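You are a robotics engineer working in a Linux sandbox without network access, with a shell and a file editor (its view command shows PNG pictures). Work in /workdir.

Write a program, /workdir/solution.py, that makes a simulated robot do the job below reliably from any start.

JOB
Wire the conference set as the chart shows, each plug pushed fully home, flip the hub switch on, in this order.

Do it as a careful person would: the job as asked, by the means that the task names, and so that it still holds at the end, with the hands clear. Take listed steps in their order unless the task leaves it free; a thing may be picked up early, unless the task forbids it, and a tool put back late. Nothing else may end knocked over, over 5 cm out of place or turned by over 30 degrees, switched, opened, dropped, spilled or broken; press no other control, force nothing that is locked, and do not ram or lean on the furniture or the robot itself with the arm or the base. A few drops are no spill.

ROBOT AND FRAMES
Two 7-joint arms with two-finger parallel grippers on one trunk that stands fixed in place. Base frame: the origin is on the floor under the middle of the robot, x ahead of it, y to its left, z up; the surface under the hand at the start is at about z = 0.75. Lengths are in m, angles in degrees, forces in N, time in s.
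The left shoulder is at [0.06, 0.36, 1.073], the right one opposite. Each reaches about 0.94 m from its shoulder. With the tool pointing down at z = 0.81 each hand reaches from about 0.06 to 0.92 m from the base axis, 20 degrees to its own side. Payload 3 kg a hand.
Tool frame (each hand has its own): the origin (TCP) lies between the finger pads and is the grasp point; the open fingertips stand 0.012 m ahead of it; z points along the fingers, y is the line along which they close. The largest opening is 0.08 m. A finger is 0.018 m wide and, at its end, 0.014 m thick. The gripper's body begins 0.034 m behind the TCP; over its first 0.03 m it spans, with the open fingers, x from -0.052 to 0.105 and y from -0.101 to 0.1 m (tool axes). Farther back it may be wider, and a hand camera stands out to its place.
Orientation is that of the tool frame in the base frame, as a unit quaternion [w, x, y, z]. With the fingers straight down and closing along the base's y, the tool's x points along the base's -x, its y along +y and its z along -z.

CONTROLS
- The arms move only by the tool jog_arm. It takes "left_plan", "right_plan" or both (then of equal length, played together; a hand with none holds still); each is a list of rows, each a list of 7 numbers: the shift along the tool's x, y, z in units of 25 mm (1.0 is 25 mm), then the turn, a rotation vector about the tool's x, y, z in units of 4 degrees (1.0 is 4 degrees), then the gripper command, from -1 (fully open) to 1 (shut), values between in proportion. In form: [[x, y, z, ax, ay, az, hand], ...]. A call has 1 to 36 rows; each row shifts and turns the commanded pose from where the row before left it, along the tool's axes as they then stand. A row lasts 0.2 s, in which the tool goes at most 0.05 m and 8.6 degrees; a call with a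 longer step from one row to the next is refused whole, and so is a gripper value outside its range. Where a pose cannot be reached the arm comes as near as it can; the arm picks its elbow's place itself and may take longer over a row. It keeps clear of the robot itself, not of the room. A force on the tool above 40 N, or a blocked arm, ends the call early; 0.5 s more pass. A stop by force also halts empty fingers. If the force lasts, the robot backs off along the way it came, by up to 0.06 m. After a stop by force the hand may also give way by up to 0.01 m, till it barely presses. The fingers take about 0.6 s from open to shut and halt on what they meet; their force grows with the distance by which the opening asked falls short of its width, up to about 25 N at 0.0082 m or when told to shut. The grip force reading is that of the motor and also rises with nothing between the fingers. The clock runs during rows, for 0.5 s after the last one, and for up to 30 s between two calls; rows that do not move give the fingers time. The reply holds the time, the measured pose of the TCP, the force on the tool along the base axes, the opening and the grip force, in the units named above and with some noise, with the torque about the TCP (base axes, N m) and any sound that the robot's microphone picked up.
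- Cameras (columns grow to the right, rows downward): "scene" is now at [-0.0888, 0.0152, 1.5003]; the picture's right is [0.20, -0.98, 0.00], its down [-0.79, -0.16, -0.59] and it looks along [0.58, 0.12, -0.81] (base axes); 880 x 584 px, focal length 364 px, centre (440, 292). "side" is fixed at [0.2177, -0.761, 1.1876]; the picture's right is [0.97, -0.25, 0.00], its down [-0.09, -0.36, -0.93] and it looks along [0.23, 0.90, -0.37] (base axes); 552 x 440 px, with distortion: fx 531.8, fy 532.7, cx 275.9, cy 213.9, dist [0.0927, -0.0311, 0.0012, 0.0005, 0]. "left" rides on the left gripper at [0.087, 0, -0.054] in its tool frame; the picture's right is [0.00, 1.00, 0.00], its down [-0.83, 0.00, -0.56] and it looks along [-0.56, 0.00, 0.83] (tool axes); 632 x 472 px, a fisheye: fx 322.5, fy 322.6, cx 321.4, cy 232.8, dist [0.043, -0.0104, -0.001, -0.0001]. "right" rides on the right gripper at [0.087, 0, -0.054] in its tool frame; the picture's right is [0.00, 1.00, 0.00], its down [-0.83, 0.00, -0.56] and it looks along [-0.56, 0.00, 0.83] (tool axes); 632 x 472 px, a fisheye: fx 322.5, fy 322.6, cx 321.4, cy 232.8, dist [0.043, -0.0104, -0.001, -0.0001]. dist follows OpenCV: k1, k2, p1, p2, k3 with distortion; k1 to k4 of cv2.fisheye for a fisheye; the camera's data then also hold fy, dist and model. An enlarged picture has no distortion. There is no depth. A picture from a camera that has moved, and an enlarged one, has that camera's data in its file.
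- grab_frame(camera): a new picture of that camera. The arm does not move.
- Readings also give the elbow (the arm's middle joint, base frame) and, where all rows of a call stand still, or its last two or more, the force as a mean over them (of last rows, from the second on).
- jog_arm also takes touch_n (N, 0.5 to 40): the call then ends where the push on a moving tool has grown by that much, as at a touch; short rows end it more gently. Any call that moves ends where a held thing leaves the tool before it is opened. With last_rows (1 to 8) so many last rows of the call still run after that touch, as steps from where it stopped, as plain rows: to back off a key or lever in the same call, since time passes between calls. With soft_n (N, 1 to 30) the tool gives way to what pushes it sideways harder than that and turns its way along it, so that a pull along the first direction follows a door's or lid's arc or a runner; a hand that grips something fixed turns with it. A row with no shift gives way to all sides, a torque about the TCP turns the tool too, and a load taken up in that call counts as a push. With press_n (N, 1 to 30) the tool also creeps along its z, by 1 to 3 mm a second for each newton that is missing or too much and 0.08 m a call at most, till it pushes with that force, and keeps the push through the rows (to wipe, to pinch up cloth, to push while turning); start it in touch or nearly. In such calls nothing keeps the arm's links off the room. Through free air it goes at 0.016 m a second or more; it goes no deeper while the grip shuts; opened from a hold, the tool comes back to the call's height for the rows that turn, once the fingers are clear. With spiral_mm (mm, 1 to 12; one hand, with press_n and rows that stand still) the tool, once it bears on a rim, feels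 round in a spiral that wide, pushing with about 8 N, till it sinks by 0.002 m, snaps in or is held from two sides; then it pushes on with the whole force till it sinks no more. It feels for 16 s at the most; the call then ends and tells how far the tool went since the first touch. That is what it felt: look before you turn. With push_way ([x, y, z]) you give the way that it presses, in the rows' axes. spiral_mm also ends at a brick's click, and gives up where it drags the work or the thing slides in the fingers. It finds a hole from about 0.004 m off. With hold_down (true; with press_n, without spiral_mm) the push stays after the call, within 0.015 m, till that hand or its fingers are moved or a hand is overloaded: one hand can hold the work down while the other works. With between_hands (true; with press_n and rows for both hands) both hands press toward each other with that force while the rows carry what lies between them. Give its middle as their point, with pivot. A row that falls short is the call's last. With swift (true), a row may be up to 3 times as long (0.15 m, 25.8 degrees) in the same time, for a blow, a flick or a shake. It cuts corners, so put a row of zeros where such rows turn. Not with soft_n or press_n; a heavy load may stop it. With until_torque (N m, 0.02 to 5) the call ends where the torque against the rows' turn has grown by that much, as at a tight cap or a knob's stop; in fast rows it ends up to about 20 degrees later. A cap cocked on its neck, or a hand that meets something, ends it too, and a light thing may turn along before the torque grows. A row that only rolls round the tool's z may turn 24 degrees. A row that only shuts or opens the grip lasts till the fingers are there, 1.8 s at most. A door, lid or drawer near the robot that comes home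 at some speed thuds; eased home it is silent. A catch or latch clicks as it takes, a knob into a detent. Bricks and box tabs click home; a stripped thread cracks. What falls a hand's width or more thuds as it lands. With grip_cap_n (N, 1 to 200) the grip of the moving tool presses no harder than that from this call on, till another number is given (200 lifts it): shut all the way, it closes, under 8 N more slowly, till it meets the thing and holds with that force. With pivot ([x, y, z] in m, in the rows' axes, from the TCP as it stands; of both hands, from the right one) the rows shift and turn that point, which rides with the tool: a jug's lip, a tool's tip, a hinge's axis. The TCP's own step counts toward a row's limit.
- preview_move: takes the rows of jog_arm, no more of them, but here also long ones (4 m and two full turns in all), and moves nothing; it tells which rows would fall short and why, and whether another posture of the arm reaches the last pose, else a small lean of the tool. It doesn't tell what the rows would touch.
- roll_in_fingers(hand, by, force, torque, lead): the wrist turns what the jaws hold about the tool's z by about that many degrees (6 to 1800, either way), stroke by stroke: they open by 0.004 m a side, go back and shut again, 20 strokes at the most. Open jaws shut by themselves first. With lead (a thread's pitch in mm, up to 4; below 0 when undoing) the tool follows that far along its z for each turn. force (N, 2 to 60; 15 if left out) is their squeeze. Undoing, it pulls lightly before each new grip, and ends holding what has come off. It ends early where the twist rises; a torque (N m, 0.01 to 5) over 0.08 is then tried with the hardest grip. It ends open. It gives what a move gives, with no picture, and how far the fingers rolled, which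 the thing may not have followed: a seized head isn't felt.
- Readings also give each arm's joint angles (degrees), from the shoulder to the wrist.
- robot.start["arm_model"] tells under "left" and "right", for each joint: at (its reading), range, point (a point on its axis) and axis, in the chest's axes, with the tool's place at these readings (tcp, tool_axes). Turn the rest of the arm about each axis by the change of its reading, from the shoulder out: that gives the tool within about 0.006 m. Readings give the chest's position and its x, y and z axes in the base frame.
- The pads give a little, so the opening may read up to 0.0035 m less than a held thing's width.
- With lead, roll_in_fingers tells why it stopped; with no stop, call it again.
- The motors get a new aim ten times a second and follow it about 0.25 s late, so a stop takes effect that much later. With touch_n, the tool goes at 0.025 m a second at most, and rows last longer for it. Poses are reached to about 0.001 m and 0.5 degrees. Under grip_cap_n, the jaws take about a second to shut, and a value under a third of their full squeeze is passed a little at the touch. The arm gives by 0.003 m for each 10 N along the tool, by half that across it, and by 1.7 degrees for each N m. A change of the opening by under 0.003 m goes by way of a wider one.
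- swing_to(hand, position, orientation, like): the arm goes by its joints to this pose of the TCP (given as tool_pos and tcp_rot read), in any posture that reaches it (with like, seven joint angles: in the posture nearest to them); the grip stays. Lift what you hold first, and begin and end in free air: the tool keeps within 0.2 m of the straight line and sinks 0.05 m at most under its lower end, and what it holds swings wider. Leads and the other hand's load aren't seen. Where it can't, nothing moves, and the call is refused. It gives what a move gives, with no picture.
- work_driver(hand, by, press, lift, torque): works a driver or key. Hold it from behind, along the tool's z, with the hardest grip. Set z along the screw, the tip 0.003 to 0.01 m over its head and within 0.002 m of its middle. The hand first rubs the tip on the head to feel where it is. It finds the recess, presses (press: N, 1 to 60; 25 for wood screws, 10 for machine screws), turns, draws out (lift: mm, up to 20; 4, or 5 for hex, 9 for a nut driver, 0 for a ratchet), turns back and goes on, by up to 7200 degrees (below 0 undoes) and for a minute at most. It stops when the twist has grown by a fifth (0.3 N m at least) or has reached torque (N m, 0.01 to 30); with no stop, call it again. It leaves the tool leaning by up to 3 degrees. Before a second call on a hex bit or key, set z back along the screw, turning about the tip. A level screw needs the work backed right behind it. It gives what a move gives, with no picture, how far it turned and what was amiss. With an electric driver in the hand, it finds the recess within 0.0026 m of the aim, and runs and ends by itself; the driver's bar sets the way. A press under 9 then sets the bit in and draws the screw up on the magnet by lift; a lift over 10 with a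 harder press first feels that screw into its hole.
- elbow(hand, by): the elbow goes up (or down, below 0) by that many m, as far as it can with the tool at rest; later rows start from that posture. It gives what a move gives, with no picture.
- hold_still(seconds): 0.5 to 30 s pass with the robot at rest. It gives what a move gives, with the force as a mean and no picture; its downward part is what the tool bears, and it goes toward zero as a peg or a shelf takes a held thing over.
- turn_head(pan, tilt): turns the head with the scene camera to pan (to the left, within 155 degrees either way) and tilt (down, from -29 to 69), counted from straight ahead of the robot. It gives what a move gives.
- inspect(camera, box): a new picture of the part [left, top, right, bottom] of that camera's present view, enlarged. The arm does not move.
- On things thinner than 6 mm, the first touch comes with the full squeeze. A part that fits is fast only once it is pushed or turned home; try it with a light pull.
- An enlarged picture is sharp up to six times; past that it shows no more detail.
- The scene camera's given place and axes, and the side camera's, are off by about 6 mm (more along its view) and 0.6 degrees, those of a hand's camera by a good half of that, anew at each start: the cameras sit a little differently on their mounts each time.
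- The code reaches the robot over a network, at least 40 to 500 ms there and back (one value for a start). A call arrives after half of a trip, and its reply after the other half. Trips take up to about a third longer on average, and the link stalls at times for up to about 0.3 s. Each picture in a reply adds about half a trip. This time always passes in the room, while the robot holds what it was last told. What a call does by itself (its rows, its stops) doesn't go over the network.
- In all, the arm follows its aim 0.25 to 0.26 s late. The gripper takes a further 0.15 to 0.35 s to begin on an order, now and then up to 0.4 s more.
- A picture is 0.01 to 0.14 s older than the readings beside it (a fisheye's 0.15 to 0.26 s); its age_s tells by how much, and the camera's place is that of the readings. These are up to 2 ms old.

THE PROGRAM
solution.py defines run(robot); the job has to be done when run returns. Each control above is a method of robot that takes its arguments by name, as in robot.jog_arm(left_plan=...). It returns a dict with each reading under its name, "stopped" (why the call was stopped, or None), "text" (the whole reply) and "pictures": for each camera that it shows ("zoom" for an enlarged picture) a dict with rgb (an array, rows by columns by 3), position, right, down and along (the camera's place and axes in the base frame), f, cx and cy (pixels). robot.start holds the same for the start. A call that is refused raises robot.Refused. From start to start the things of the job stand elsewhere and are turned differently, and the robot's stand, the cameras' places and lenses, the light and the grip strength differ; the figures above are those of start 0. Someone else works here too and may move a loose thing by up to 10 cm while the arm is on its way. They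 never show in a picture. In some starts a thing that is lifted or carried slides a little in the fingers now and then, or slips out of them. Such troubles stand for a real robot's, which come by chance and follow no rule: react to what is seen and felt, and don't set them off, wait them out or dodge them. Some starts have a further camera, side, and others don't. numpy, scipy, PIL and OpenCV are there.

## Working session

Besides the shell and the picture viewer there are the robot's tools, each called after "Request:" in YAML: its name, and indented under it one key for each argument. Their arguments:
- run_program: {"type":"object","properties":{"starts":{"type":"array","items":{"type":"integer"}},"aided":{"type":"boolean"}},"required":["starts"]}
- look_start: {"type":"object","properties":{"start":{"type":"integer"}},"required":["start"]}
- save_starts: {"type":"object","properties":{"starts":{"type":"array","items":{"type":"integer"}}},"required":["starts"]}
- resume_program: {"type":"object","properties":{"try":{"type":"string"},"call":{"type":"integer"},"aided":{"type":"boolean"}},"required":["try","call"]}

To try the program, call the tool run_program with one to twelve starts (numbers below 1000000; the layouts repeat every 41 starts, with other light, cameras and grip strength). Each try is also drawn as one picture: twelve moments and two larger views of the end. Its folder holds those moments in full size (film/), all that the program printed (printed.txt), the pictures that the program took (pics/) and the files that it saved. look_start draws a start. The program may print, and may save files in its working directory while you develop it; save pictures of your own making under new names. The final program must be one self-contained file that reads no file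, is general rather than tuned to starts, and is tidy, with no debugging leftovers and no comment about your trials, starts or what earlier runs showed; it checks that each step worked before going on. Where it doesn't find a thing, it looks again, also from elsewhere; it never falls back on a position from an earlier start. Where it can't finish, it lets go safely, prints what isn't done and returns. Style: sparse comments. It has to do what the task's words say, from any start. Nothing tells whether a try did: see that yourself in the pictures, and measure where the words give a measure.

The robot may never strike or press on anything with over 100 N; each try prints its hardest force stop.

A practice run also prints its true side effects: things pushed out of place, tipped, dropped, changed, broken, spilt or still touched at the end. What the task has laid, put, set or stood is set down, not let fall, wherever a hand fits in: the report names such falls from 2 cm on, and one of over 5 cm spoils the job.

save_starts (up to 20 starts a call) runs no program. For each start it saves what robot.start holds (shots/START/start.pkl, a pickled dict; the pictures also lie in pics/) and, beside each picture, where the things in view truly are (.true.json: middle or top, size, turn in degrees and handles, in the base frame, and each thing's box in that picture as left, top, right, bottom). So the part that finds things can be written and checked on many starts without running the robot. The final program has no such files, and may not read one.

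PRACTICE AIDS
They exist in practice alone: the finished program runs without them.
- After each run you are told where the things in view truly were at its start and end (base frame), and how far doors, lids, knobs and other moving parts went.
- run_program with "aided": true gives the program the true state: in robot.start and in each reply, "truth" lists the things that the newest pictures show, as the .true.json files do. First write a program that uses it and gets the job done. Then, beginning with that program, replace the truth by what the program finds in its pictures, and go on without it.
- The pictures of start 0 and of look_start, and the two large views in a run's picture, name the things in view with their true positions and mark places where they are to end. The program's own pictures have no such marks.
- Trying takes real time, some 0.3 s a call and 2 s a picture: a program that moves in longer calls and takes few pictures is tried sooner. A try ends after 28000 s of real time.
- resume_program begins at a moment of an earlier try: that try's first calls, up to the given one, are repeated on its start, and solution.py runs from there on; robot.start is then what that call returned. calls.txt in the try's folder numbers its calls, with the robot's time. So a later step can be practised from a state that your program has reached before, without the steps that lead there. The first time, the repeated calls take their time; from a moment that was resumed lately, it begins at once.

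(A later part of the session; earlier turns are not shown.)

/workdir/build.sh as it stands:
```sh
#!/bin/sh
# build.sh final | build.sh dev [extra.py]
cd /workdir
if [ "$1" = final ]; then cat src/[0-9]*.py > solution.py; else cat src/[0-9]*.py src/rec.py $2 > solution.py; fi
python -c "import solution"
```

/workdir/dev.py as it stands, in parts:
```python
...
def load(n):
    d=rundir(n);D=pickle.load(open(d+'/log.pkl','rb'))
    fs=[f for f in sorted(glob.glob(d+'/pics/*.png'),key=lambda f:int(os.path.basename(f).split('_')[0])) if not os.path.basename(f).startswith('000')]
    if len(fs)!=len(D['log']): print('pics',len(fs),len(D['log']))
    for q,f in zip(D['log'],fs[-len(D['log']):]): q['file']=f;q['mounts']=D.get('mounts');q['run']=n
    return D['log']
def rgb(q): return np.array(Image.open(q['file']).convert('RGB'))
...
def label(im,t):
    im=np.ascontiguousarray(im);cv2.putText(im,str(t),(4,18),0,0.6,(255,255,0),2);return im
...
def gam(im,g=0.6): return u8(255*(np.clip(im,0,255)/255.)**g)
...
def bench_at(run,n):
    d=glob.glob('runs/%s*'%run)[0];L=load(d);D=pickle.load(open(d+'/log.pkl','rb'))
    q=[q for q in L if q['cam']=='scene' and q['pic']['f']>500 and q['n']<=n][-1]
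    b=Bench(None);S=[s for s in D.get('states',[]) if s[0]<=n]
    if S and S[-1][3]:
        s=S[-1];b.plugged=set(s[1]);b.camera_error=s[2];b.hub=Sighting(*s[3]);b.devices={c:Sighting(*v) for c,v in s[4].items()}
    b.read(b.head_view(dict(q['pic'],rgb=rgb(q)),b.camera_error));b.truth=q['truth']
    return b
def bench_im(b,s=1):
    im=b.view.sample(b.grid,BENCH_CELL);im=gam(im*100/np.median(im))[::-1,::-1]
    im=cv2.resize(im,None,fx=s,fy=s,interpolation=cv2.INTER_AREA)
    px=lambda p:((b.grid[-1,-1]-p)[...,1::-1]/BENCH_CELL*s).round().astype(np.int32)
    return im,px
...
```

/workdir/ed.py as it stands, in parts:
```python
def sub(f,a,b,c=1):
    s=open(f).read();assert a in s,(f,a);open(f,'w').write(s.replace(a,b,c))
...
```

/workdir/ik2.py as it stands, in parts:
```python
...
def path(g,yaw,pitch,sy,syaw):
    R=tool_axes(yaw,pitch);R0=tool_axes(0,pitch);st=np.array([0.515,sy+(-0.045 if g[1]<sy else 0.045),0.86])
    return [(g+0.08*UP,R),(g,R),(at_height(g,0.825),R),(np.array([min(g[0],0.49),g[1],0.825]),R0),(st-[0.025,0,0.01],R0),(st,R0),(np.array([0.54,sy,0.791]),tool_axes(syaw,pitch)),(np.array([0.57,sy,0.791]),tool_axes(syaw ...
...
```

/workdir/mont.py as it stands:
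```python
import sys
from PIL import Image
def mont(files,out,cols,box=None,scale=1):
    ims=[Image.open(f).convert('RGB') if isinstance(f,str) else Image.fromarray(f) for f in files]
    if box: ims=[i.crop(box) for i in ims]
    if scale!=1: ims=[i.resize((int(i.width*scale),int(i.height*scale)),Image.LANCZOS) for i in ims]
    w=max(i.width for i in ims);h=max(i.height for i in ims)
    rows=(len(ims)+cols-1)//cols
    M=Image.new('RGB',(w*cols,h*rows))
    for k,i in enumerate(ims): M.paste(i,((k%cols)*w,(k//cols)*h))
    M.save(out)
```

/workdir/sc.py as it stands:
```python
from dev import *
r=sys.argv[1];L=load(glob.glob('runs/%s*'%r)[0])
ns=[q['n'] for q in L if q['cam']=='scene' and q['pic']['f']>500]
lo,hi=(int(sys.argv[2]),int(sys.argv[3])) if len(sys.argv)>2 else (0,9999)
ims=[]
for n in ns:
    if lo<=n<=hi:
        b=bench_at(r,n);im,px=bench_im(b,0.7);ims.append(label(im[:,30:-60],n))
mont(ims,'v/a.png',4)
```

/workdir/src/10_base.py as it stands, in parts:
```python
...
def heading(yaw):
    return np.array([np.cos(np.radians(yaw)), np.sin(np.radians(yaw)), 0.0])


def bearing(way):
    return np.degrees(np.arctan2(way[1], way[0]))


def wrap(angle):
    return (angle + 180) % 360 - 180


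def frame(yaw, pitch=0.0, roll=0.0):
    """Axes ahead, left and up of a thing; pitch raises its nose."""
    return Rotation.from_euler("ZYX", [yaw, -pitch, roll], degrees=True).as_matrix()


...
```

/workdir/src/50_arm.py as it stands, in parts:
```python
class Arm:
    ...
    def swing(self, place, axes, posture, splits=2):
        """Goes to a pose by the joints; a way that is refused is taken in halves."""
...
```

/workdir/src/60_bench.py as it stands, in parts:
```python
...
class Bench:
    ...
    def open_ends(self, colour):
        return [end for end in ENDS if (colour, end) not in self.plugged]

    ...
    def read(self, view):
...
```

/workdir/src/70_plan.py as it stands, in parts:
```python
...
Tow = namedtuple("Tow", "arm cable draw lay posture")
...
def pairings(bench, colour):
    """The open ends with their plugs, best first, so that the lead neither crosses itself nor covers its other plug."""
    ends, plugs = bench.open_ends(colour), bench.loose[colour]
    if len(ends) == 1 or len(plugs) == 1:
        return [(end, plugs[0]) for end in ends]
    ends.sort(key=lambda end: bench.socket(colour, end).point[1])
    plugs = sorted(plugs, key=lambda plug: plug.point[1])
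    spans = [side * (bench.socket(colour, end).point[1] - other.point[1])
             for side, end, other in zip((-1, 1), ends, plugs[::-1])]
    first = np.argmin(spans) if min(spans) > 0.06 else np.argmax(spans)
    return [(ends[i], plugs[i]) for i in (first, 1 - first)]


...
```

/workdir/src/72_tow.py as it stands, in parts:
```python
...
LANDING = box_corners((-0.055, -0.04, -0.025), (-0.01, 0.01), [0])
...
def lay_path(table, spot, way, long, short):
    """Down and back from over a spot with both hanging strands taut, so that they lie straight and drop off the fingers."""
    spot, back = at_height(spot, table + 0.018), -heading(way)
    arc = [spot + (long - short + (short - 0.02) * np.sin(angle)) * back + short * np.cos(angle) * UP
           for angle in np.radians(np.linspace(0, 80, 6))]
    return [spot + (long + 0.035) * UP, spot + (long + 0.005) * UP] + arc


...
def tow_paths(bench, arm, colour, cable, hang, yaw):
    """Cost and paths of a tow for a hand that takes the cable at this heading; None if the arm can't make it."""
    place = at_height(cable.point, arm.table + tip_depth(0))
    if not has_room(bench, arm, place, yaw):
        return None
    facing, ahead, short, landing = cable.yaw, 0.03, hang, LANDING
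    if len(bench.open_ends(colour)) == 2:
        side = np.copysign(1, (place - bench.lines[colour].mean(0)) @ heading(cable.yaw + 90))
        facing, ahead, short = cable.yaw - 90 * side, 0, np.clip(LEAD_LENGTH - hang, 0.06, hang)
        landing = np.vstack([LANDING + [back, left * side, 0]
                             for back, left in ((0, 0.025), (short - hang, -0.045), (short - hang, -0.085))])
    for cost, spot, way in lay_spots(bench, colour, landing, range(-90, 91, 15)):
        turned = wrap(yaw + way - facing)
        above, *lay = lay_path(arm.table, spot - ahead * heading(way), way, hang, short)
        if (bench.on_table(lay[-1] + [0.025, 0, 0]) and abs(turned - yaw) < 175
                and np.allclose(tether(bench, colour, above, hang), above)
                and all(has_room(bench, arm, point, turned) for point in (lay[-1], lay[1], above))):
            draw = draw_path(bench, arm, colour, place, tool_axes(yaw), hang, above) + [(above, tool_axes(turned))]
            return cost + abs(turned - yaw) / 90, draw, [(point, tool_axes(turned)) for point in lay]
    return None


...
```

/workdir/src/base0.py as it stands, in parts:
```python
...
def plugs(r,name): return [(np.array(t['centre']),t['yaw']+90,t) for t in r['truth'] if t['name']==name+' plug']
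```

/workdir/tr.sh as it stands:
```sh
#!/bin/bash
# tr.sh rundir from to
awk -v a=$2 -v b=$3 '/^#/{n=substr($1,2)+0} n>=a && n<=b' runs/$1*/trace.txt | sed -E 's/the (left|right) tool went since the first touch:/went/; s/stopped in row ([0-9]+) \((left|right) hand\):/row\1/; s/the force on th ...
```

```bash
cd /workdir && python sc.py 033_start93 110 250; ls runs 2>/dev/null | tail -5; ls
```

```text
030_start91
031_start86
032_start44
033_start127
033_start93
M3.pkl
ba.py
build.sh
dev.py
ed.py
grid.py
hold.py
hv.py
ik.py
ik2.py
mkres.py
mont.py
ortho.py
pics
reg.py
runs
sc.py
shots
solution.py
src
start0
t1.py
t10.py
t11.py
t12.py
t13.py
t14.py
t15.py
t16.py
t2.py
t3.py
t4.py
t5.py
t6.py
t7.py
t8.py
t9.py
tr.sh
v
```

View /workdir/v/a.png

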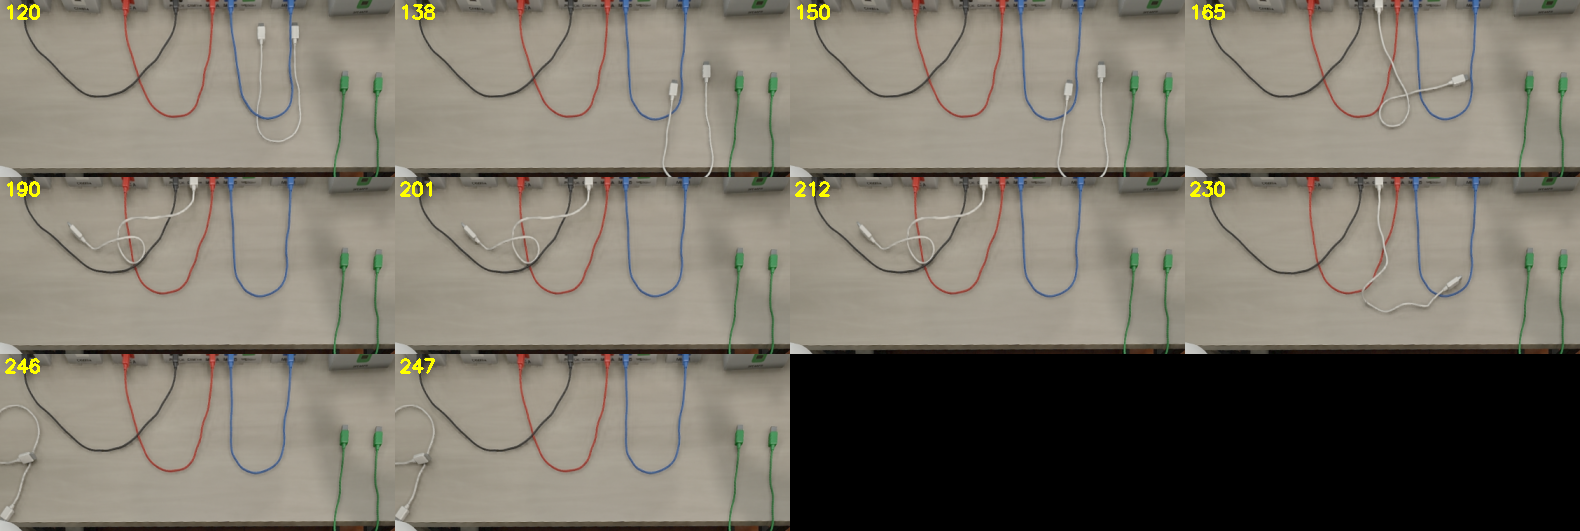

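```bash
cd /workdir && cat ed.py && python - <<'E'
from ed import *
sub('src/70_plan.py','''    return [(ends[i], plugs[i]) for i in (first, 1 - first)]''','''    return [(ends[i], plugs[i]) for i in (first, 1 - first) if i == first or spans[i] > 0.02]''')
sub('src/72_tow.py','''           for angle in np.radians(np.linspace(0, 80, 6))]''','''           for angle in np.linspace(0, np.arccos(0.042 / short), 6)]''')
E
./build.sh dev
```

```text
def sub(f,a,b,c=1):
    s=open(f).read();assert a in s,(f,a);open(f,'w').write(s.replace(a,b,c))
def between(f,a,b,new):
    s=open(f).read();i=s.index(a);j=s.index(b,i) if b else len(s);open(f,'w').write(s[:i]+new+s[j:])
```

Request:
run_program:
  starts: [134,92,97]

```text
start 134: the program ran to its end; ended at 635 s after 288 calls; force stops 0; side effects: none; picture: runs/034_start134/film.png
truly, at the start (base frame, m): black lead middle [0.353, 0.311, 0.753]; black plug middle [0.476, 0.373, 0.756], turned -78.0 degrees; black plug middle [0.494, 0.305, 0.757], turned -84.0 degrees; white lead middle [0.402, -0.129, 0.752]; white plug middle [0.537, -0.091, 0.755], turned -89.0 degrees; white plug middle [0.538, -0.164, 0.755], turned -89.0 degrees; red lead middle [0.374, 0.003, 0.752]; red plug middle [0.492, 0.082, 0.756], turned -71.0 degrees; red plug middle [0.516, 0.014, 0.756], turned -71.0 degrees; blue lead middle [0.39, 0.271, 0.753]; blue plug middle [0.531, 0.238, 0.756], turned -119.0 degrees; blue plug middle [0.491, 0.177, 0.756], turned -112.0 degrees; green lead middle [0.292, -0.298, 0.752]; green plug middle [0.43, -0.269, 0.756], turned -93.0 degrees; green plug middle [0.427, -0.341, 0.756], turned -93.0 degrees; hub switch middle [0.629, -0.041, 0.814], slid to 0.0 (shut 0.0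, open 0.012)
truly, at the end (base frame, m): black lead middle [0.466, 0.248, 0.765]; black plug middle [0.576, 0.401, 0.782], turned -96.0 degrees; black plug middle [0.579, 0.089, 0.782], turned -91.0 degrees; white lead middle [0.455, 0.171, 0.767]; white plug middle [0.576, 0.292, 0.783], turned -93.0 degrees; white plug middle [0.579, 0.051, 0.782], turned -90.0 degrees; red lead middle [0.448, 0.104, 0.762]; red plug middle [0.578, 0.191, 0.782], turned -96.0 degrees; red plug middle [0.581, 0.013, 0.782], turned -90.0 degrees; blue lead middle [0.446, -0.086, 0.763]; blue plug middle [0.581, -0.026, 0.782], turned -90.0 degrees; blue plug middle [0.581, -0.15, 0.782], turned -89.0 degrees; green lead middle [0.453, -0.181, 0.764]; green plug middle [0.581, -0.063, 0.782], turned -90.0 degrees; green plug middle [0.579, -0.3, 0.782], turned -87.0 degrees; hub switch middle [0.63, -0.053, 0.814], slid to 0.012 (shut 0.0, open 0.012)
truly, parts that move: hub switch slides from 0 (shut) to 12 (open) mm: 0 at the start, 0 to 12 on the way, 12 at the end
19:red in | 34:red in | 56:pull-blu 67:blu in | 82:blu in | 97:bla in | 112:bla in | 134:pull-whi 138:whi- 139:whi- 154:pull-whi 162:whi- 170:whi- 191:pull-whi 202:whi in | 218:whi in | 233:gre in | 248:gre in | bla47/-0.1 whi84/0.2 red87/0.3 bla49/0.3 whi82/0.2 red90/0.4 blu89/0.4 gre85/0.1 blu90/0.4 gre84/0.2 All ten plugs are home and the hub is switched on.
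clock 635.0 calls 288

start 92: the program ran to its end; ended at 725 s after 320 calls; force stops 0; side effects: none; picture: runs/034_start92/film.png
truly, at the start (base frame, m): black lead middle [0.376, 0.285, 0.754]; black plug middle [0.466, 0.393, 0.756], turned -55.0 degrees; black plug middle [0.507, 0.334, 0.756], turned -56.0 degrees; white lead middle [0.294, -0.026, 0.752]; white plug middle [0.432, -0.005, 0.755], turned -96.0 degrees; white plug middle [0.424, -0.076, 0.755], turned -96.0 degrees; red lead middle [0.384, 0.001, 0.753]; red plug middle [0.519, 0.044, 0.756], turned -87.0 degrees; red plug middle [0.523, -0.028, 0.756], turned -87.0 degrees; blue lead middle [0.365, 0.176, 0.752]; blue plug middle [0.506, 0.165, 0.756], turned -109.0 degrees; blue plug middle [0.482, 0.097, 0.756], turned -109.0 degrees; green lead middle [0.38, -0.195, 0.752]; green plug middle [0.517, -0.159, 0.756], turned -90.0 degrees; green plug middle [0.517, -0.231, 0.756], turned -90.0 degrees; hub switch middle [0.623, -0.036, 0.814], slid to 0.0 (shut 0.0, open 0.012)
truly, at the end (base frame, m): black lead middle [0.463, 0.25, 0.764]; black plug middle [0.578, 0.412, 0.781], turned -87.0 degrees; black plug middle [0.568, 0.091, 0.782], turned -86.0 degrees; white lead middle [0.45, 0.163, 0.766]; white plug middle [0.578, 0.292, 0.782], turned -84.0 degrees; white plug middle [0.57, 0.053, 0.782], turned -87.0 degrees; red lead middle [0.446, 0.105, 0.762]; red plug middle [0.581, 0.191, 0.782], turned -89.0 degrees; red plug middle [0.575, 0.015, 0.782], turned -87.0 degrees; blue lead middle [0.445, -0.111, 0.762]; blue plug middle [0.577, -0.023, 0.782], turned -86.0 degrees; blue plug middle [0.579, -0.166, 0.782], turned -85.0 degrees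; green lead middle [0.451, -0.184, 0.765]; green plug middle [0.579, -0.06, 0.782], turned -86.0 degrees; green plug middle [0.576, -0.306, 0.782], turned -96.0 degrees; hub switch middle [0.628, -0.048, 0.814], slid to 0.012 (shut 0.0, open 0.012)
truly, parts that move: hub switch slides from 0 (shut) to 12 (open) mm: 0 at the start, 0 to 12 on the way, 12 at the end
19:red in | 34:red in | 56:pull-blu 64:blu- 72:blu- 91:pull-blu 103:blu in | 119:blu in | 134:bla in | 149:bla in | 172:pull-whi 178:whi- 189:whi in | 206:whi in | 228:pull-gre 240:gre~relay lay_down 256:gre in | 272:gre in | bla51/0.3 whi81/1.4 press_home red90/0.2 bla49/0.3 whi81/0.2 red87/0.3 blu87/0.3 gre83/0.0 blu86/0.2 gre82/0.4 All ten plugs are home and the hub is switched on.
clock 725.2 calls 320

start 97: the program ran to its end; ended at 662 s after 311 calls; force stops 0; side effects: none; picture: runs/034_start97/film.png
truly, at the start (base frame, m): black lead middle [0.389, 0.35, 0.752]; black plug middle [0.527, 0.325, 0.756], turned -115.0 degrees; black plug middle [0.496, 0.26, 0.756], turned -115.0 degrees; white lead middle [0.297, -0.043, 0.752]; white plug middle [0.434, -0.062, 0.756], turned -116.0 degrees; white plug middle [0.408, -0.128, 0.755], turned -112.0 degrees; red lead middle [0.368, -0.002, 0.753]; red plug middle [0.507, 0.018, 0.756], turned -93.0 degrees; red plug middle [0.501, -0.053, 0.756], turned -98.0 degrees; blue lead middle [0.334, 0.089, 0.754]; blue plug middle [0.486, 0.136, 0.756], turned -82.0 degrees; blue plug middle [0.452, 0.067, 0.756], turned -74.0 degrees; green lead middle [0.357, -0.309, 0.752]; green plug middle [0.498, -0.314, 0.756], turned -107.0 degrees; green plug middle [0.477, -0.383, 0.756], turned -107.0 degrees; hub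 switch middle [0.614, -0.039, 0.814], slid to 0.0 (shut 0.0, open 0.012)
truly, at the end (base frame, m): black lead middle [0.463, 0.248, 0.765]; black plug middle [0.579, 0.4, 0.782], turned -90.0 degrees; black plug middle [0.573, 0.091, 0.782], turned -91.0 degrees; white lead middle [0.453, 0.178, 0.766]; white plug middle [0.576, 0.309, 0.782], turned -94.0 degrees; white plug middle [0.573, 0.053, 0.782], turned -90.0 degrees; red lead middle [0.454, 0.135, 0.764]; red plug middle [0.581, 0.199, 0.782], turned -90.0 degrees; red plug middle [0.575, 0.015, 0.782], turned -90.0 degrees; blue lead middle [0.442, -0.1, 0.764]; blue plug middle [0.575, -0.023, 0.782], turned -91.0 degrees; blue plug middle [0.578, -0.161, 0.782], turned -85.0 degrees; green lead middle [0.452, -0.183, 0.763]; green plug middle [0.574, -0.061, 0.782], turned -91.0 degrees; green plug middle [0.581, -0.307, 0.782], turned -90.0 degrees; hub switch middle [0.624, -0.051, 0.814], slid to 0.012 (shut 0.0, open 0.012)
truly, parts that move: hub switch slides from 0 (shut) to 12 (open) mm: 0 at the start, 0 to 12 on the way, 12 at the end
19:red in | 35:red in | fetch_block 75:bla in | 91:bla in | 113:pull-whi 119:whi- 125:whi- 143:pull-whi 155:whi in | 171:whi in | 186:gre in | 201:gre in | 225:pull-blu 237:blu in | 257:blu~relay lay_down 271:blu in | bla54/0.2 whi87/0.3 red90/0.3 bla50/0.1 whi87/-0.1 red91/0.1 blu89/0.2 gre85/0.1 blu86/0.4 gre86/-0.1 All ten plugs are home and the hub is switched on.
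clock 662.3 calls 311
```

```bash
cd /workdir; cat > scm.py <<'E'
from dev import *
ims=[]
for a in sys.argv[1:]:
    r,lo,hi=a.split(':');lo=int(lo);hi=int(hi);L=load(glob.glob('runs/%s*'%r)[0])
    for n in [q['n'] for q in L if q['cam']=='scene' and q['pic']['f']>500]:
        if lo<=n<=hi:
            b=bench_at(r,n);im,px=bench_im(b,0.7);ims.append(label(im[:,30:-60],r[-3:]+':%d'%n))
mont(ims,'v/a.png',4)
E
python scm.py 034_start134:115:200 034_start92:55:100 034_start92:150:185 034_start97:95:150; ./tr.sh 034_start134 115 200 | grep -E '>|set_fingers' | cut -c1-170
```

```text
 > pin_is_in True
 > push_in Grip(l [479. 280.] yaw -7 p0 roll 0 style (False, 0, 0) hold [-18. 0. 7.8])
 > bench 120 plugged 6 empty 6 [0, 2, 0, 0, 2]
 > best_tow white Tow(l [(309, -120, 762, -93), (292, -129, 842, -93), (332, -153, 1001, -93), (510, -160, 1068, -90), (268, -160, 810, -90)])
 > fit_cable white S([ 309.1 -120.2] 261.1 0.78)
#125 256.8 l set_fingers [ 308.6 -120.3 778.6] F [0.2, -0.1, 0.8] w 0.0144 
#126 260.1 l set_fingers [ 309.2 -120.6 762.6] F [-0.8, -0.5, -0.1] w 0.0144 touch
#127 261.0 l set_fingers [ 309.2 -120.7 762.6] F [0.2, -0.2, 0.0] w 0.0144 
 > pull_out white True
 > bench 138 plugged 6 empty 6 [0, 2, 0, 0, 2]
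 > best_grip white device None
 > pick_up white device None
 > bench 139 plugged 6 empty 6 [0, 2, 0, 0, 2]
 > best_grip white device None
 > pick_up white device None
 > bench 140 plugged 6 empty 6 [0, 2, 0, 0, 2]
 > best_tow white Tow(l [(273, -181, 762, -107), (292, -169, 841, -107), (332, -139, 999, -107), (510, -130, 1066, -90), (271, -130, 810, -90)])
 > fit_cable white S([ 260. -182.5] 97.0 0.41)
#145 314.1 l set_fingers [ 260. -183.1 778.7] F [-0.7, -0.1, -0.4] w 0.0145 
#146 317.4 l set_fingers [ 260.3 -182.4 762.4] F [-0.2, 0.2, 0.7] w 0.0145 touch
#147 318.2 l set_fingers [ 260.3 -182.4 762.5] F [0.6, 0.3, 0.4] w 0.0145 
 > pull_out white True
 > bench 158 plugged 6 empty 6 [0, 2, 0, 0, 2]
 > best_grip white device Grip(l [406. -91.] yaw -27 p25 roll 0 style (False, 25, 0) hold [-30. 0. 9.5])
 > fit_plug white S([417.3 -99.1] -22.0 0.28)
 > pick_up white device None
 > bench 166 plugged 6 empty 6 [0, 2, 0, 0, 2]
 > best_grip white device Grip(l [406. -91.] yaw -27 p25 roll 0 style (False, 25, 0) hold [-30. 0. 9.5])
 > fit_plug white S([417.3 -99.4] -22.0 0.29)
 > pick_up white device None
 > bench 174 plugged 6 empty 6 [0, 2, 0, 0, 2]
 > best_tow white Tow(l [(292, -165, 762, 6), (292, -177, 855, 6), (332, -115, 1042, 6), (510, 260, 1113, -45), (308, 57, 810, -45)])
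 > fit_cable white S([ 292.5 -164.8] 186.2 0.88)
#179 406.6 l set_fingers [ 292.7 -164.6 778.2] F [-0.5, -0.2, 0.0] w 0.0141 
#180 410.0 l set_fingers [ 292.1 -164.8 762.3] F [0.9, -0.6, -0.2] w 0.0141 touch
#181 410.9 l set_fingers [ 292.1 -164.9 762.3] F [-0.1, -0.1, 0.3] w 0.0141 
 > pull_out white True
 > bench 195 plugged 6 empty 6 [0, 2, 0, 0, 2]
 > best_grip white device Grip(l [469. 250.] yaw 47 p20 roll 0 style (False, 20, 0) hold [-26. 0. 9.3])
 > fit_plug white S([475. 257.7] 42.5 0.77)
 > best_grip white device Grip(l [466. 250.] yaw 42 p20 roll 0 style (False, 20, 0) hold [-26. 0. 9.3])
#199 475.8 l set_fingers [466.3 249.4 780.8] F [0.5, 0.2, -0.1] w 0.0271 
#200 478.0 l set_fingers [466. 250.1 766. ] F [0.5, 0.9, 0.0] w 0.0271 
```

View /workdir/v/a.png

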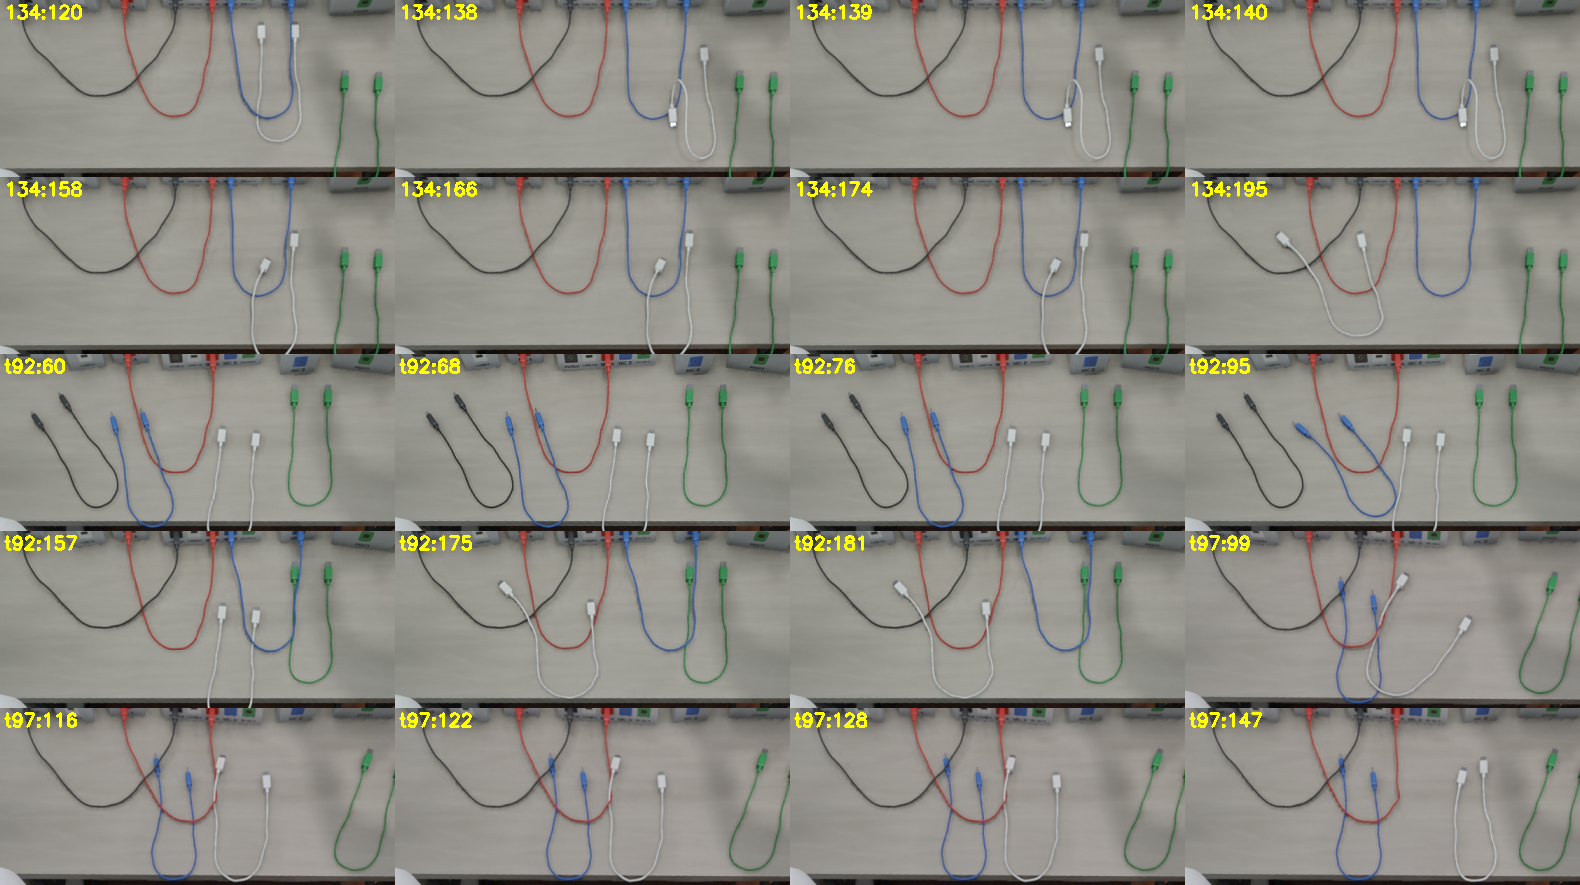

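```bash
cd /workdir && cat > hvm.py <<'E'
from dev import *
ims=[];w=380
for a in sys.argv[1:]:
    r,lo,hi=a.split(':');lo=int(lo);hi=int(hi);L=load(glob.glob('runs/%s*'%r)[0])
    ims+=[label(cv2.resize(gam(rgb(q)),(w,int(w*rgb(q).shape[0]/rgb(q).shape[1])),interpolation=cv2.INTER_AREA),'%s:%s %s'%(r[-3:],q['n'],q['tag'])) for q in L if q['cam']!='scene' and lo<=q['n']<=hi]
mont(ims,'v/a.png',1560//w)
E
python hvm.py 034_start134:159:172 034_start92:61:74 034_start92:176:187 034_start97:117:127;  ./tr.sh 034_start92 40 190 | grep -E '> (best|fit_pl|pick|bench)' | cut -c1-170;./tr.sh 034_start97 99 150 | grep -E '> (best|fit_pl|pick|bench)' | cut -c1-170
```

```text
 > bench 42 plugged 2 empty 8 [2, 2, 0, 2, 2]
 > best_tow blue Tow(r [(276, 197, 762, 87), (292, 212, 841, 87), (332, 215, 999, 87), (490, 203, 1066, 105), (259, 141, 810, 105)])
 > bench 60 plugged 2 empty 8 [2, 2, 0, 2, 2]
 > best_grip blue device Grip(l [453. 158.] yaw 19 p25 roll 0 style (False, 25, 0) hold [-30. 0. 8.5])
 > fit_plug blue S([468.3 162. ] 19.0 0.89)
 > best_grip blue device None
 > pick_up blue device None
 > bench 68 plugged 2 empty 8 [2, 2, 0, 2, 2]
 > best_grip blue device Grip(l [453. 158.] yaw 19 p25 roll 0 style (False, 25, 0) hold [-30. 0. 8.5])
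 > fit_plug blue S([468.6 162.1] 19.0 0.89)
 > best_grip blue device None
 > pick_up blue device None
 > bench 76 plugged 2 empty 8 [2, 2, 0, 2, 2]
 > best_tow blue Tow(r [(266, 108, 762, -30), (292, 104, 851, -30), (332, 163, 1028, -30), (490, 233, 1098, -45), (298, 41, 810, -45)])
 > bench 95 plugged 2 empty 8 [2, 2, 0, 2, 2]
 > best_grip blue device Grip(l [451. 117.] yaw 40 p25 roll 0 style (False, 25, 0) hold [-30. 0. 8.5])
 > fit_plug blue S([462.9 126.2] 41.5 0.87)
 > best_grip blue device Grip(l [451. 116.] yaw 42 p25 roll 0 style (False, 25, 0) hold [-30. 0. 8.5])
 > pick_up blue device Grip(l [451. 116.] yaw 42 p25 roll 0 style (False, 25, 0) hold [-30. 0. 9.2])
 > bench 112 plugged 3 empty 7 [2, 2, 0, 1, 2]
 > best_grip blue hub Grip(l [434. 198.] yaw 74 p0 roll 0 style (False, 0, 0) hold [-18. 0. 6.3])
 > fit_plug blue S([434. 201.8] 74.5 0.89)
 > best_grip blue hub Grip(l [433. 198.] yaw 74 p0 roll 0 style (False, 0, 0) hold [-18. 0. 6.3])
 > pick_up blue hub Grip(l [433. 198.] yaw 74 p0 roll 0 style (False, 0, 0) hold [-18. 0. 8.])
 > bench 127 plugged 4 empty 6 [2, 2, 0, 0, 2]
 > best_grip black device Grip(l [463. 391.] yaw 35 p0 roll 0 style (False, 0, 0) hold [-18. 0. 6.3])
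 > fit_plug black S([466. 393.] 35.0 0.53)
 > best_grip black device Grip(l [463. 391.] yaw 35 p0 roll 0 style (False, 0, 0) hold [-18. 0. 6.3])
 > pick_up black device Grip(l [463. 391.] yaw 35 p0 roll 0 style (False, 0, 0) hold [-18. 0. 7.6])
 > bench 142 plugged 5 empty 6 [1, 2, 0, 0, 2]
 > best_grip black hub Grip(l [500. 330.] yaw 34 p8 roll 0 style (False, 8, 0) hold [-22. 0. 7.3])
 > fit_plug black S([506.6 333.8] 33.5 0.80)
 > best_grip black hub Grip(l [500. 329.] yaw 34 p8 roll 0 style (False, 8, 0) hold [-22. 0. 7.3])
 > pick_up black hub Grip(l [501. 330.] yaw 34 p8 roll 0 style (False, 8, 0) hold [-22. 0. 8.9])
 > bench 157 plugged 6 empty 6 [0, 2, 0, 0, 2]
 > best_tow white Tow(l [(271, -66, 762, -5), (292, -73, 858, -5), (332, -9, 1050, -5), (510, 263, 1123, -45), (301, 54, 810, -45)])
 > bench 175 plugged 6 empty 6 [0, 2, 0, 0, 2]
 > best_grip white hub Grip(l [439. 52.] yaw 3 p0 roll 0 style (False, 0, 0) hold [-18. 0. 7.3])
 > fit_plug white S([441.5 51.8] 3.5 0.82)
 > best_grip white hub None
 > pick_up white hub None
 > bench 181 plugged 6 empty 6 [0, 2, 0, 0, 2]
 > best_grip white device Grip(r [474. 225.] yaw 43 p25 roll 0 style (False, 25, 0) hold [-30. 0. 9.5])
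 > fit_plug white S([485.3 236.1] 42.5 0.78)
 > best_grip white device Grip(r [474. 225.] yaw 42 p25 roll 0 style (False, 25, 0) hold [-30. 0. 9.5])
 > pick_up white device Grip(r [474. 226.] yaw 42 p25 roll 0 style (False, 25, 0) hold [-30. 0. 11.3])
 > bench 116 plugged 4 empty 8 [0, 2, 0, 2, 2]
 > best_grip white device Grip(l [477. 2.] yaw -13 p20 roll 0 style (False, 20, 0) hold [-26. 0. 9.3])
 > fit_plug white S([489.5 -1.5] -13.0 0.67)
 > best_grip white device None
 > pick_up white device None
 > bench 122 plugged 4 empty 8 [0, 2, 0, 2, 2]
 > best_grip white device Grip(l [477. 2.] yaw -13 p20 roll 0 style (False, 20, 0) hold [-26. 0. 9.3])
 > fit_plug white S([489.8 -1.3] -12.5 0.69)
 > best_grip white device None
 > pick_up white device None
 > bench 128 plugged 4 empty 8 [0, 2, 0, 2, 2]
 > best_tow white Tow(l [(258, -4, 762, -132), (292, -10, 844, -132), (332, -65, 1008, -132), (510, -144, 1076, -90), (261, -144, 810, -90)])
 > bench 147 plugged 4 empty 8 [0, 2, 0, 2, 2]
 > best_grip white device Grip(l [ 445. -118.] yaw -14 p25 roll 0 style (False, 25, 0) hold [-30. 0. 9.5])
 > fit_plug white S([ 462.3 -121.3] -13.5 0.69)
 > best_grip white device Grip(l [ 447. -118.] yaw -14 p25 roll 0 style (False, 25, 0) hold [-30. 0. 9.5])
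```

View /workdir/v/a.png

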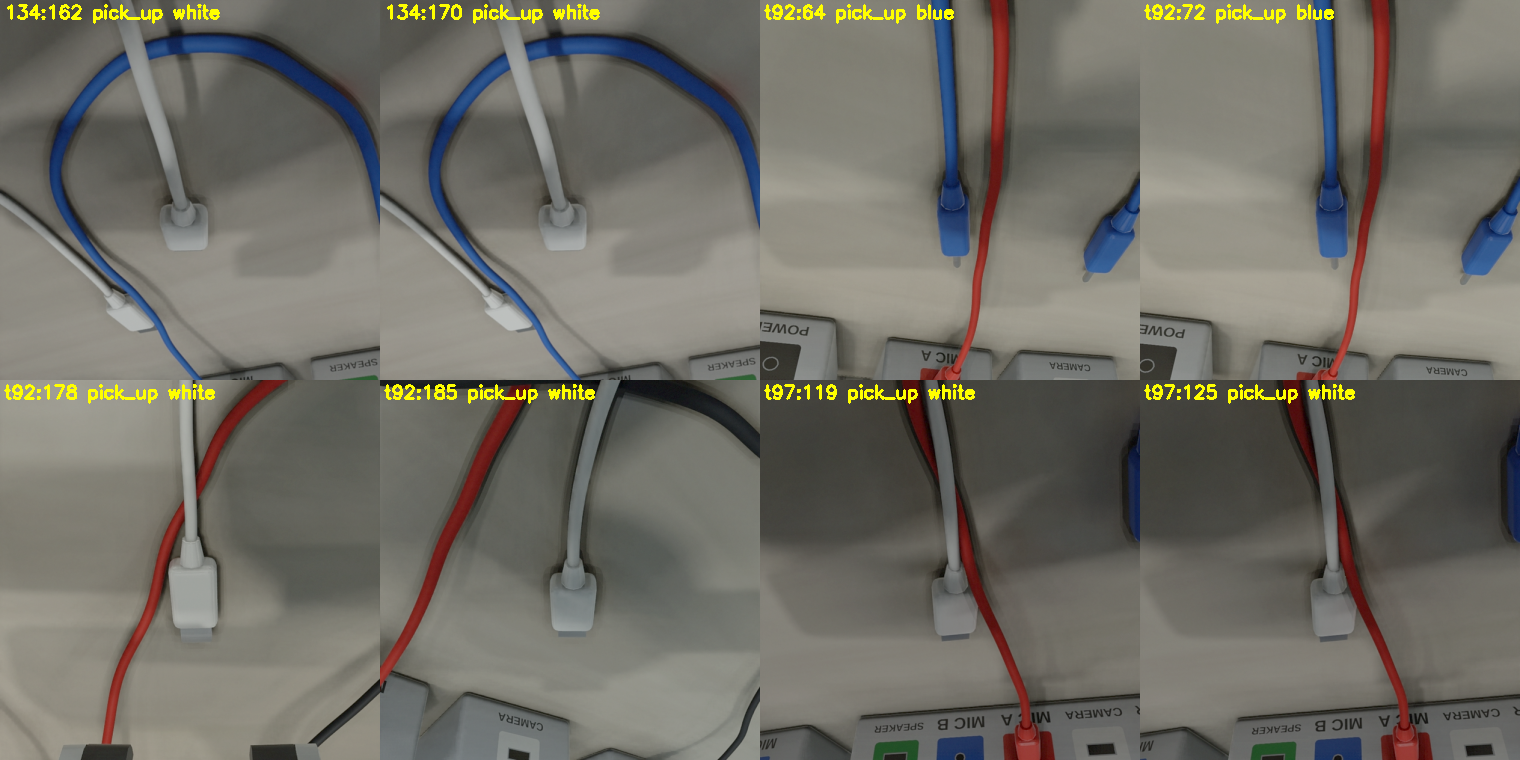

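```bash
cd /workdir && cat > t17.py <<'E'
from dev import *
import re
for d in sorted(glob.glob('runs/0*')):
    if d[5:8]<sys.argv[1] or not os.path.exists(d+'/trace.txt') or not os.path.exists(d+'/log.pkl'): continue
    T=open(d+'/trace.txt').read().split('\n');tow=None;last=None
    for l in T:
        if 'best_tow' in l and 'Tow(' in l: c=l.split()[2];tow=np.array(eval(l[l.index('['):-1]),float);ok=False;before=last
        if 'pull_out' in l and '>' in l: ok='True' in l
        if '> bench' in l:
            last=int(l.split()[2])
            if tow is not None and ok:
                b=bench_at(d[5:],last);spot=tow[-2,:3]/1000;way=bearing(tow[-2]-tow[-1]);hang=spot[2]-0.803
                b0=bench_at(d[5:],before);line=b0.lines[c];i=np.linalg.norm(line[:,:2]-tow[0,:2]/1000,axis=1).argmin()
                near,far=i*5,(len(line)-i)*5;yaw=bearing(line[i-2]-line[i+2])+180*(far>near)
                side=np.copysign(1,(tow[0,:3]/1000-line.mean(0))@heading(yaw+90))
                print(d[5:],last,c,len(b.open_ends(c)),'way %.0f hang %.0f near %d far %d side %d turn %.0f'%(way,hang*1000,near,far,side,tow[-1,3]-tow[0,3]),sorted([(*((p.point-spot)@frame(way)*[1000,1000*side,0])[:2].round().astype(int).tolist(),int(side*wrap(p.yaw-way))) for p in b.loose[c]],key=lambda t:-t[1]))
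            tow=None
E
python t17.py 024
```

```text
024_start46 185 blue 2 way 45 hang 315 near 300 far 180 side 1 turn -67 [(-21, 14, 12), (-150, -73, -22)]
025_start54 196 black 1 way 0 hang 60 near 60 far 310 side 1 turn 16 []
025_start54 213 black 1 way 0 hang 90 near 90 far 295 side 1 turn 24 [(89, 56, 41)]
025_start54 268 white 2 way 0 hang 268 near 240 far 265 side 1 turn 9 [(-107, 130, 37), (-74, 2, 0)]
025_start54 384 blue 2 way 0 hang 258 near 250 far 260 side -1 turn -24 [(-36, 38, -9), (-30, -34, 3)]
026_start54 124 white 2 way 0 hang 263 near 260 far 245 side 1 turn 31 [(-107, 94, 58), (-23, 19, 0)]
026_start54 244 blue 2 way 15 hang 260 near 250 far 260 side 1 turn -11 [(-28, 33, -4), (-31, -34, 3)]
028_start53 125 white 2 way 0 hang 270 near 270 far 245 side -1 turn 20 [(-30, 31, -5), (-87, -157, -48)]
029_start94 62 blue 2 way 0 hang 273 near 270 far 235 side 1 turn -24 [(-39, 32, -1), (-57, -44, -4)]
029_start94 140 black 2 way -30 hang 295 near 200 far 280 side -1 turn -51 [(-20, 35, 0), (-96, -65, -8)]
029_start94 189 white 2 way 30 hang 288 near 220 far 285 side 1 turn 0 [(-36, 24, -1), (-74, -53, 1)]
029_start94 240 white 1 way 0 hang 70 near 60 far 430 side 1 turn -11 [(11, -2, 6)]
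030_start86 166 blue 2 way -30 hang 298 near 210 far 295 side -1 turn 18 [(-41, 12, 5), (-97, -27, 8)]
030_start86 334 blue 1 way 0 hang 75 near 60 far 420 side -1 turn -43 [(19, -4, -8)]
030_start91 92 white 2 way -45 hang 307 near 280 far 175 side -1 turn 32 [(-20, 30, 6), (-151, -79, -11)]
030_start91 171 blue 2 way 0 hang 270 near 240 far 270 side -1 turn -2 [(-32, 29, -5), (-53, -48, 5)]
033_start127 183 blue 2 way -30 hang 298 near 210 far 295 side -1 turn 16 [(-39, 20, 3), (-100, -27, 12)]
033_start93 60 blue 2 way 0 hang 263 near 260 far 245 side 1 turn 15 [(-19, 31, 0), (-43, -41, 6)]
033_start93 138 white 2 way 0 hang 265 near 250 far 265 side -1 turn 6 [(-54, 38, 3), (-93, -34, 7)]
033_start93 230 white 1 way 0 hang 170 near 60 far 230 side -1 turn -109 []
033_start93 246 white 1 way 0 hang 118 near 60 far 335 side 1 turn 94 [(-211, 196, 145)]
034_start134 60 blue 2 way 0 hang 263 near 260 far 245 side 1 turn 15 [(-18, 31, 3), (-41, -41, 6)]
034_start134 138 white 2 way 0 hang 265 near 250 far 265 side -1 turn 3 [(-18, 32, -3), (-149, -35, -176)]
034_start134 158 white 2 way 0 hang 263 near 240 far 255 side 1 turn 17 [(-90, 32, -27), (-36, -31, -6)]
034_start134 195 white 2 way 45 hang 310 near 180 far 290 side 1 turn -51 [(-24, 23, 1), (-146, -93, -33)]
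034_start92 60 blue 2 way 15 hang 263 near 260 far 245 side 1 turn 18 [(-24, 32, -2), (-32, -33, 3)]
034_start92 95 blue 2 way 45 hang 295 near 210 far 290 side 1 turn -15 [(-38, 22, 5), (-94, -56, -5)]
034_start92 175 white 2 way 45 hang 320 near 150 far 280 side 1 turn -40 [(-36, -2, -2), (-196, -101, -42)]
034_start92 232 green 2 way 0 hang 260 near 250 far 260 side 1 turn -8 [(-26, 36, -4), (-33, -41, 6)]
034_start97 116 white 2 way 0 hang 280 near 230 far 280 side 1 turn 17 [(-21, 53, -13), (-58, -46, 5)]
034_start97 147 white 2 way 0 hang 273 near 270 far 235 side -1 turn 42 [(-27, 25, 0), (-50, -22, 14)]
034_start97 229 blue 2 way -45 hang 308 near 200 far 305 side -1 turn 36 [(-38, 20, 8), (-110, -43, -1)]
```

```bash
cd /workdir && python - <<'E'
from ed import *
sub('src/72_tow.py','''        landing = np.vstack([LANDING + [back, left * side, 0]
                             for back, left in ((0, 0.025), (short - hang, -0.045), (short - hang, -0.085))])''','''        lag = hang - short
        landing = np.vstack([LANDING + [-back, left * side, 0]
                             for back, left in ((0, 0.033 - 0.14 * lag), (lag, -0.03 - 0.1 * lag), (lag, -0.042 - 0.45 * lag))])''')
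E
./build.sh dev
```

```text
(no output)
```

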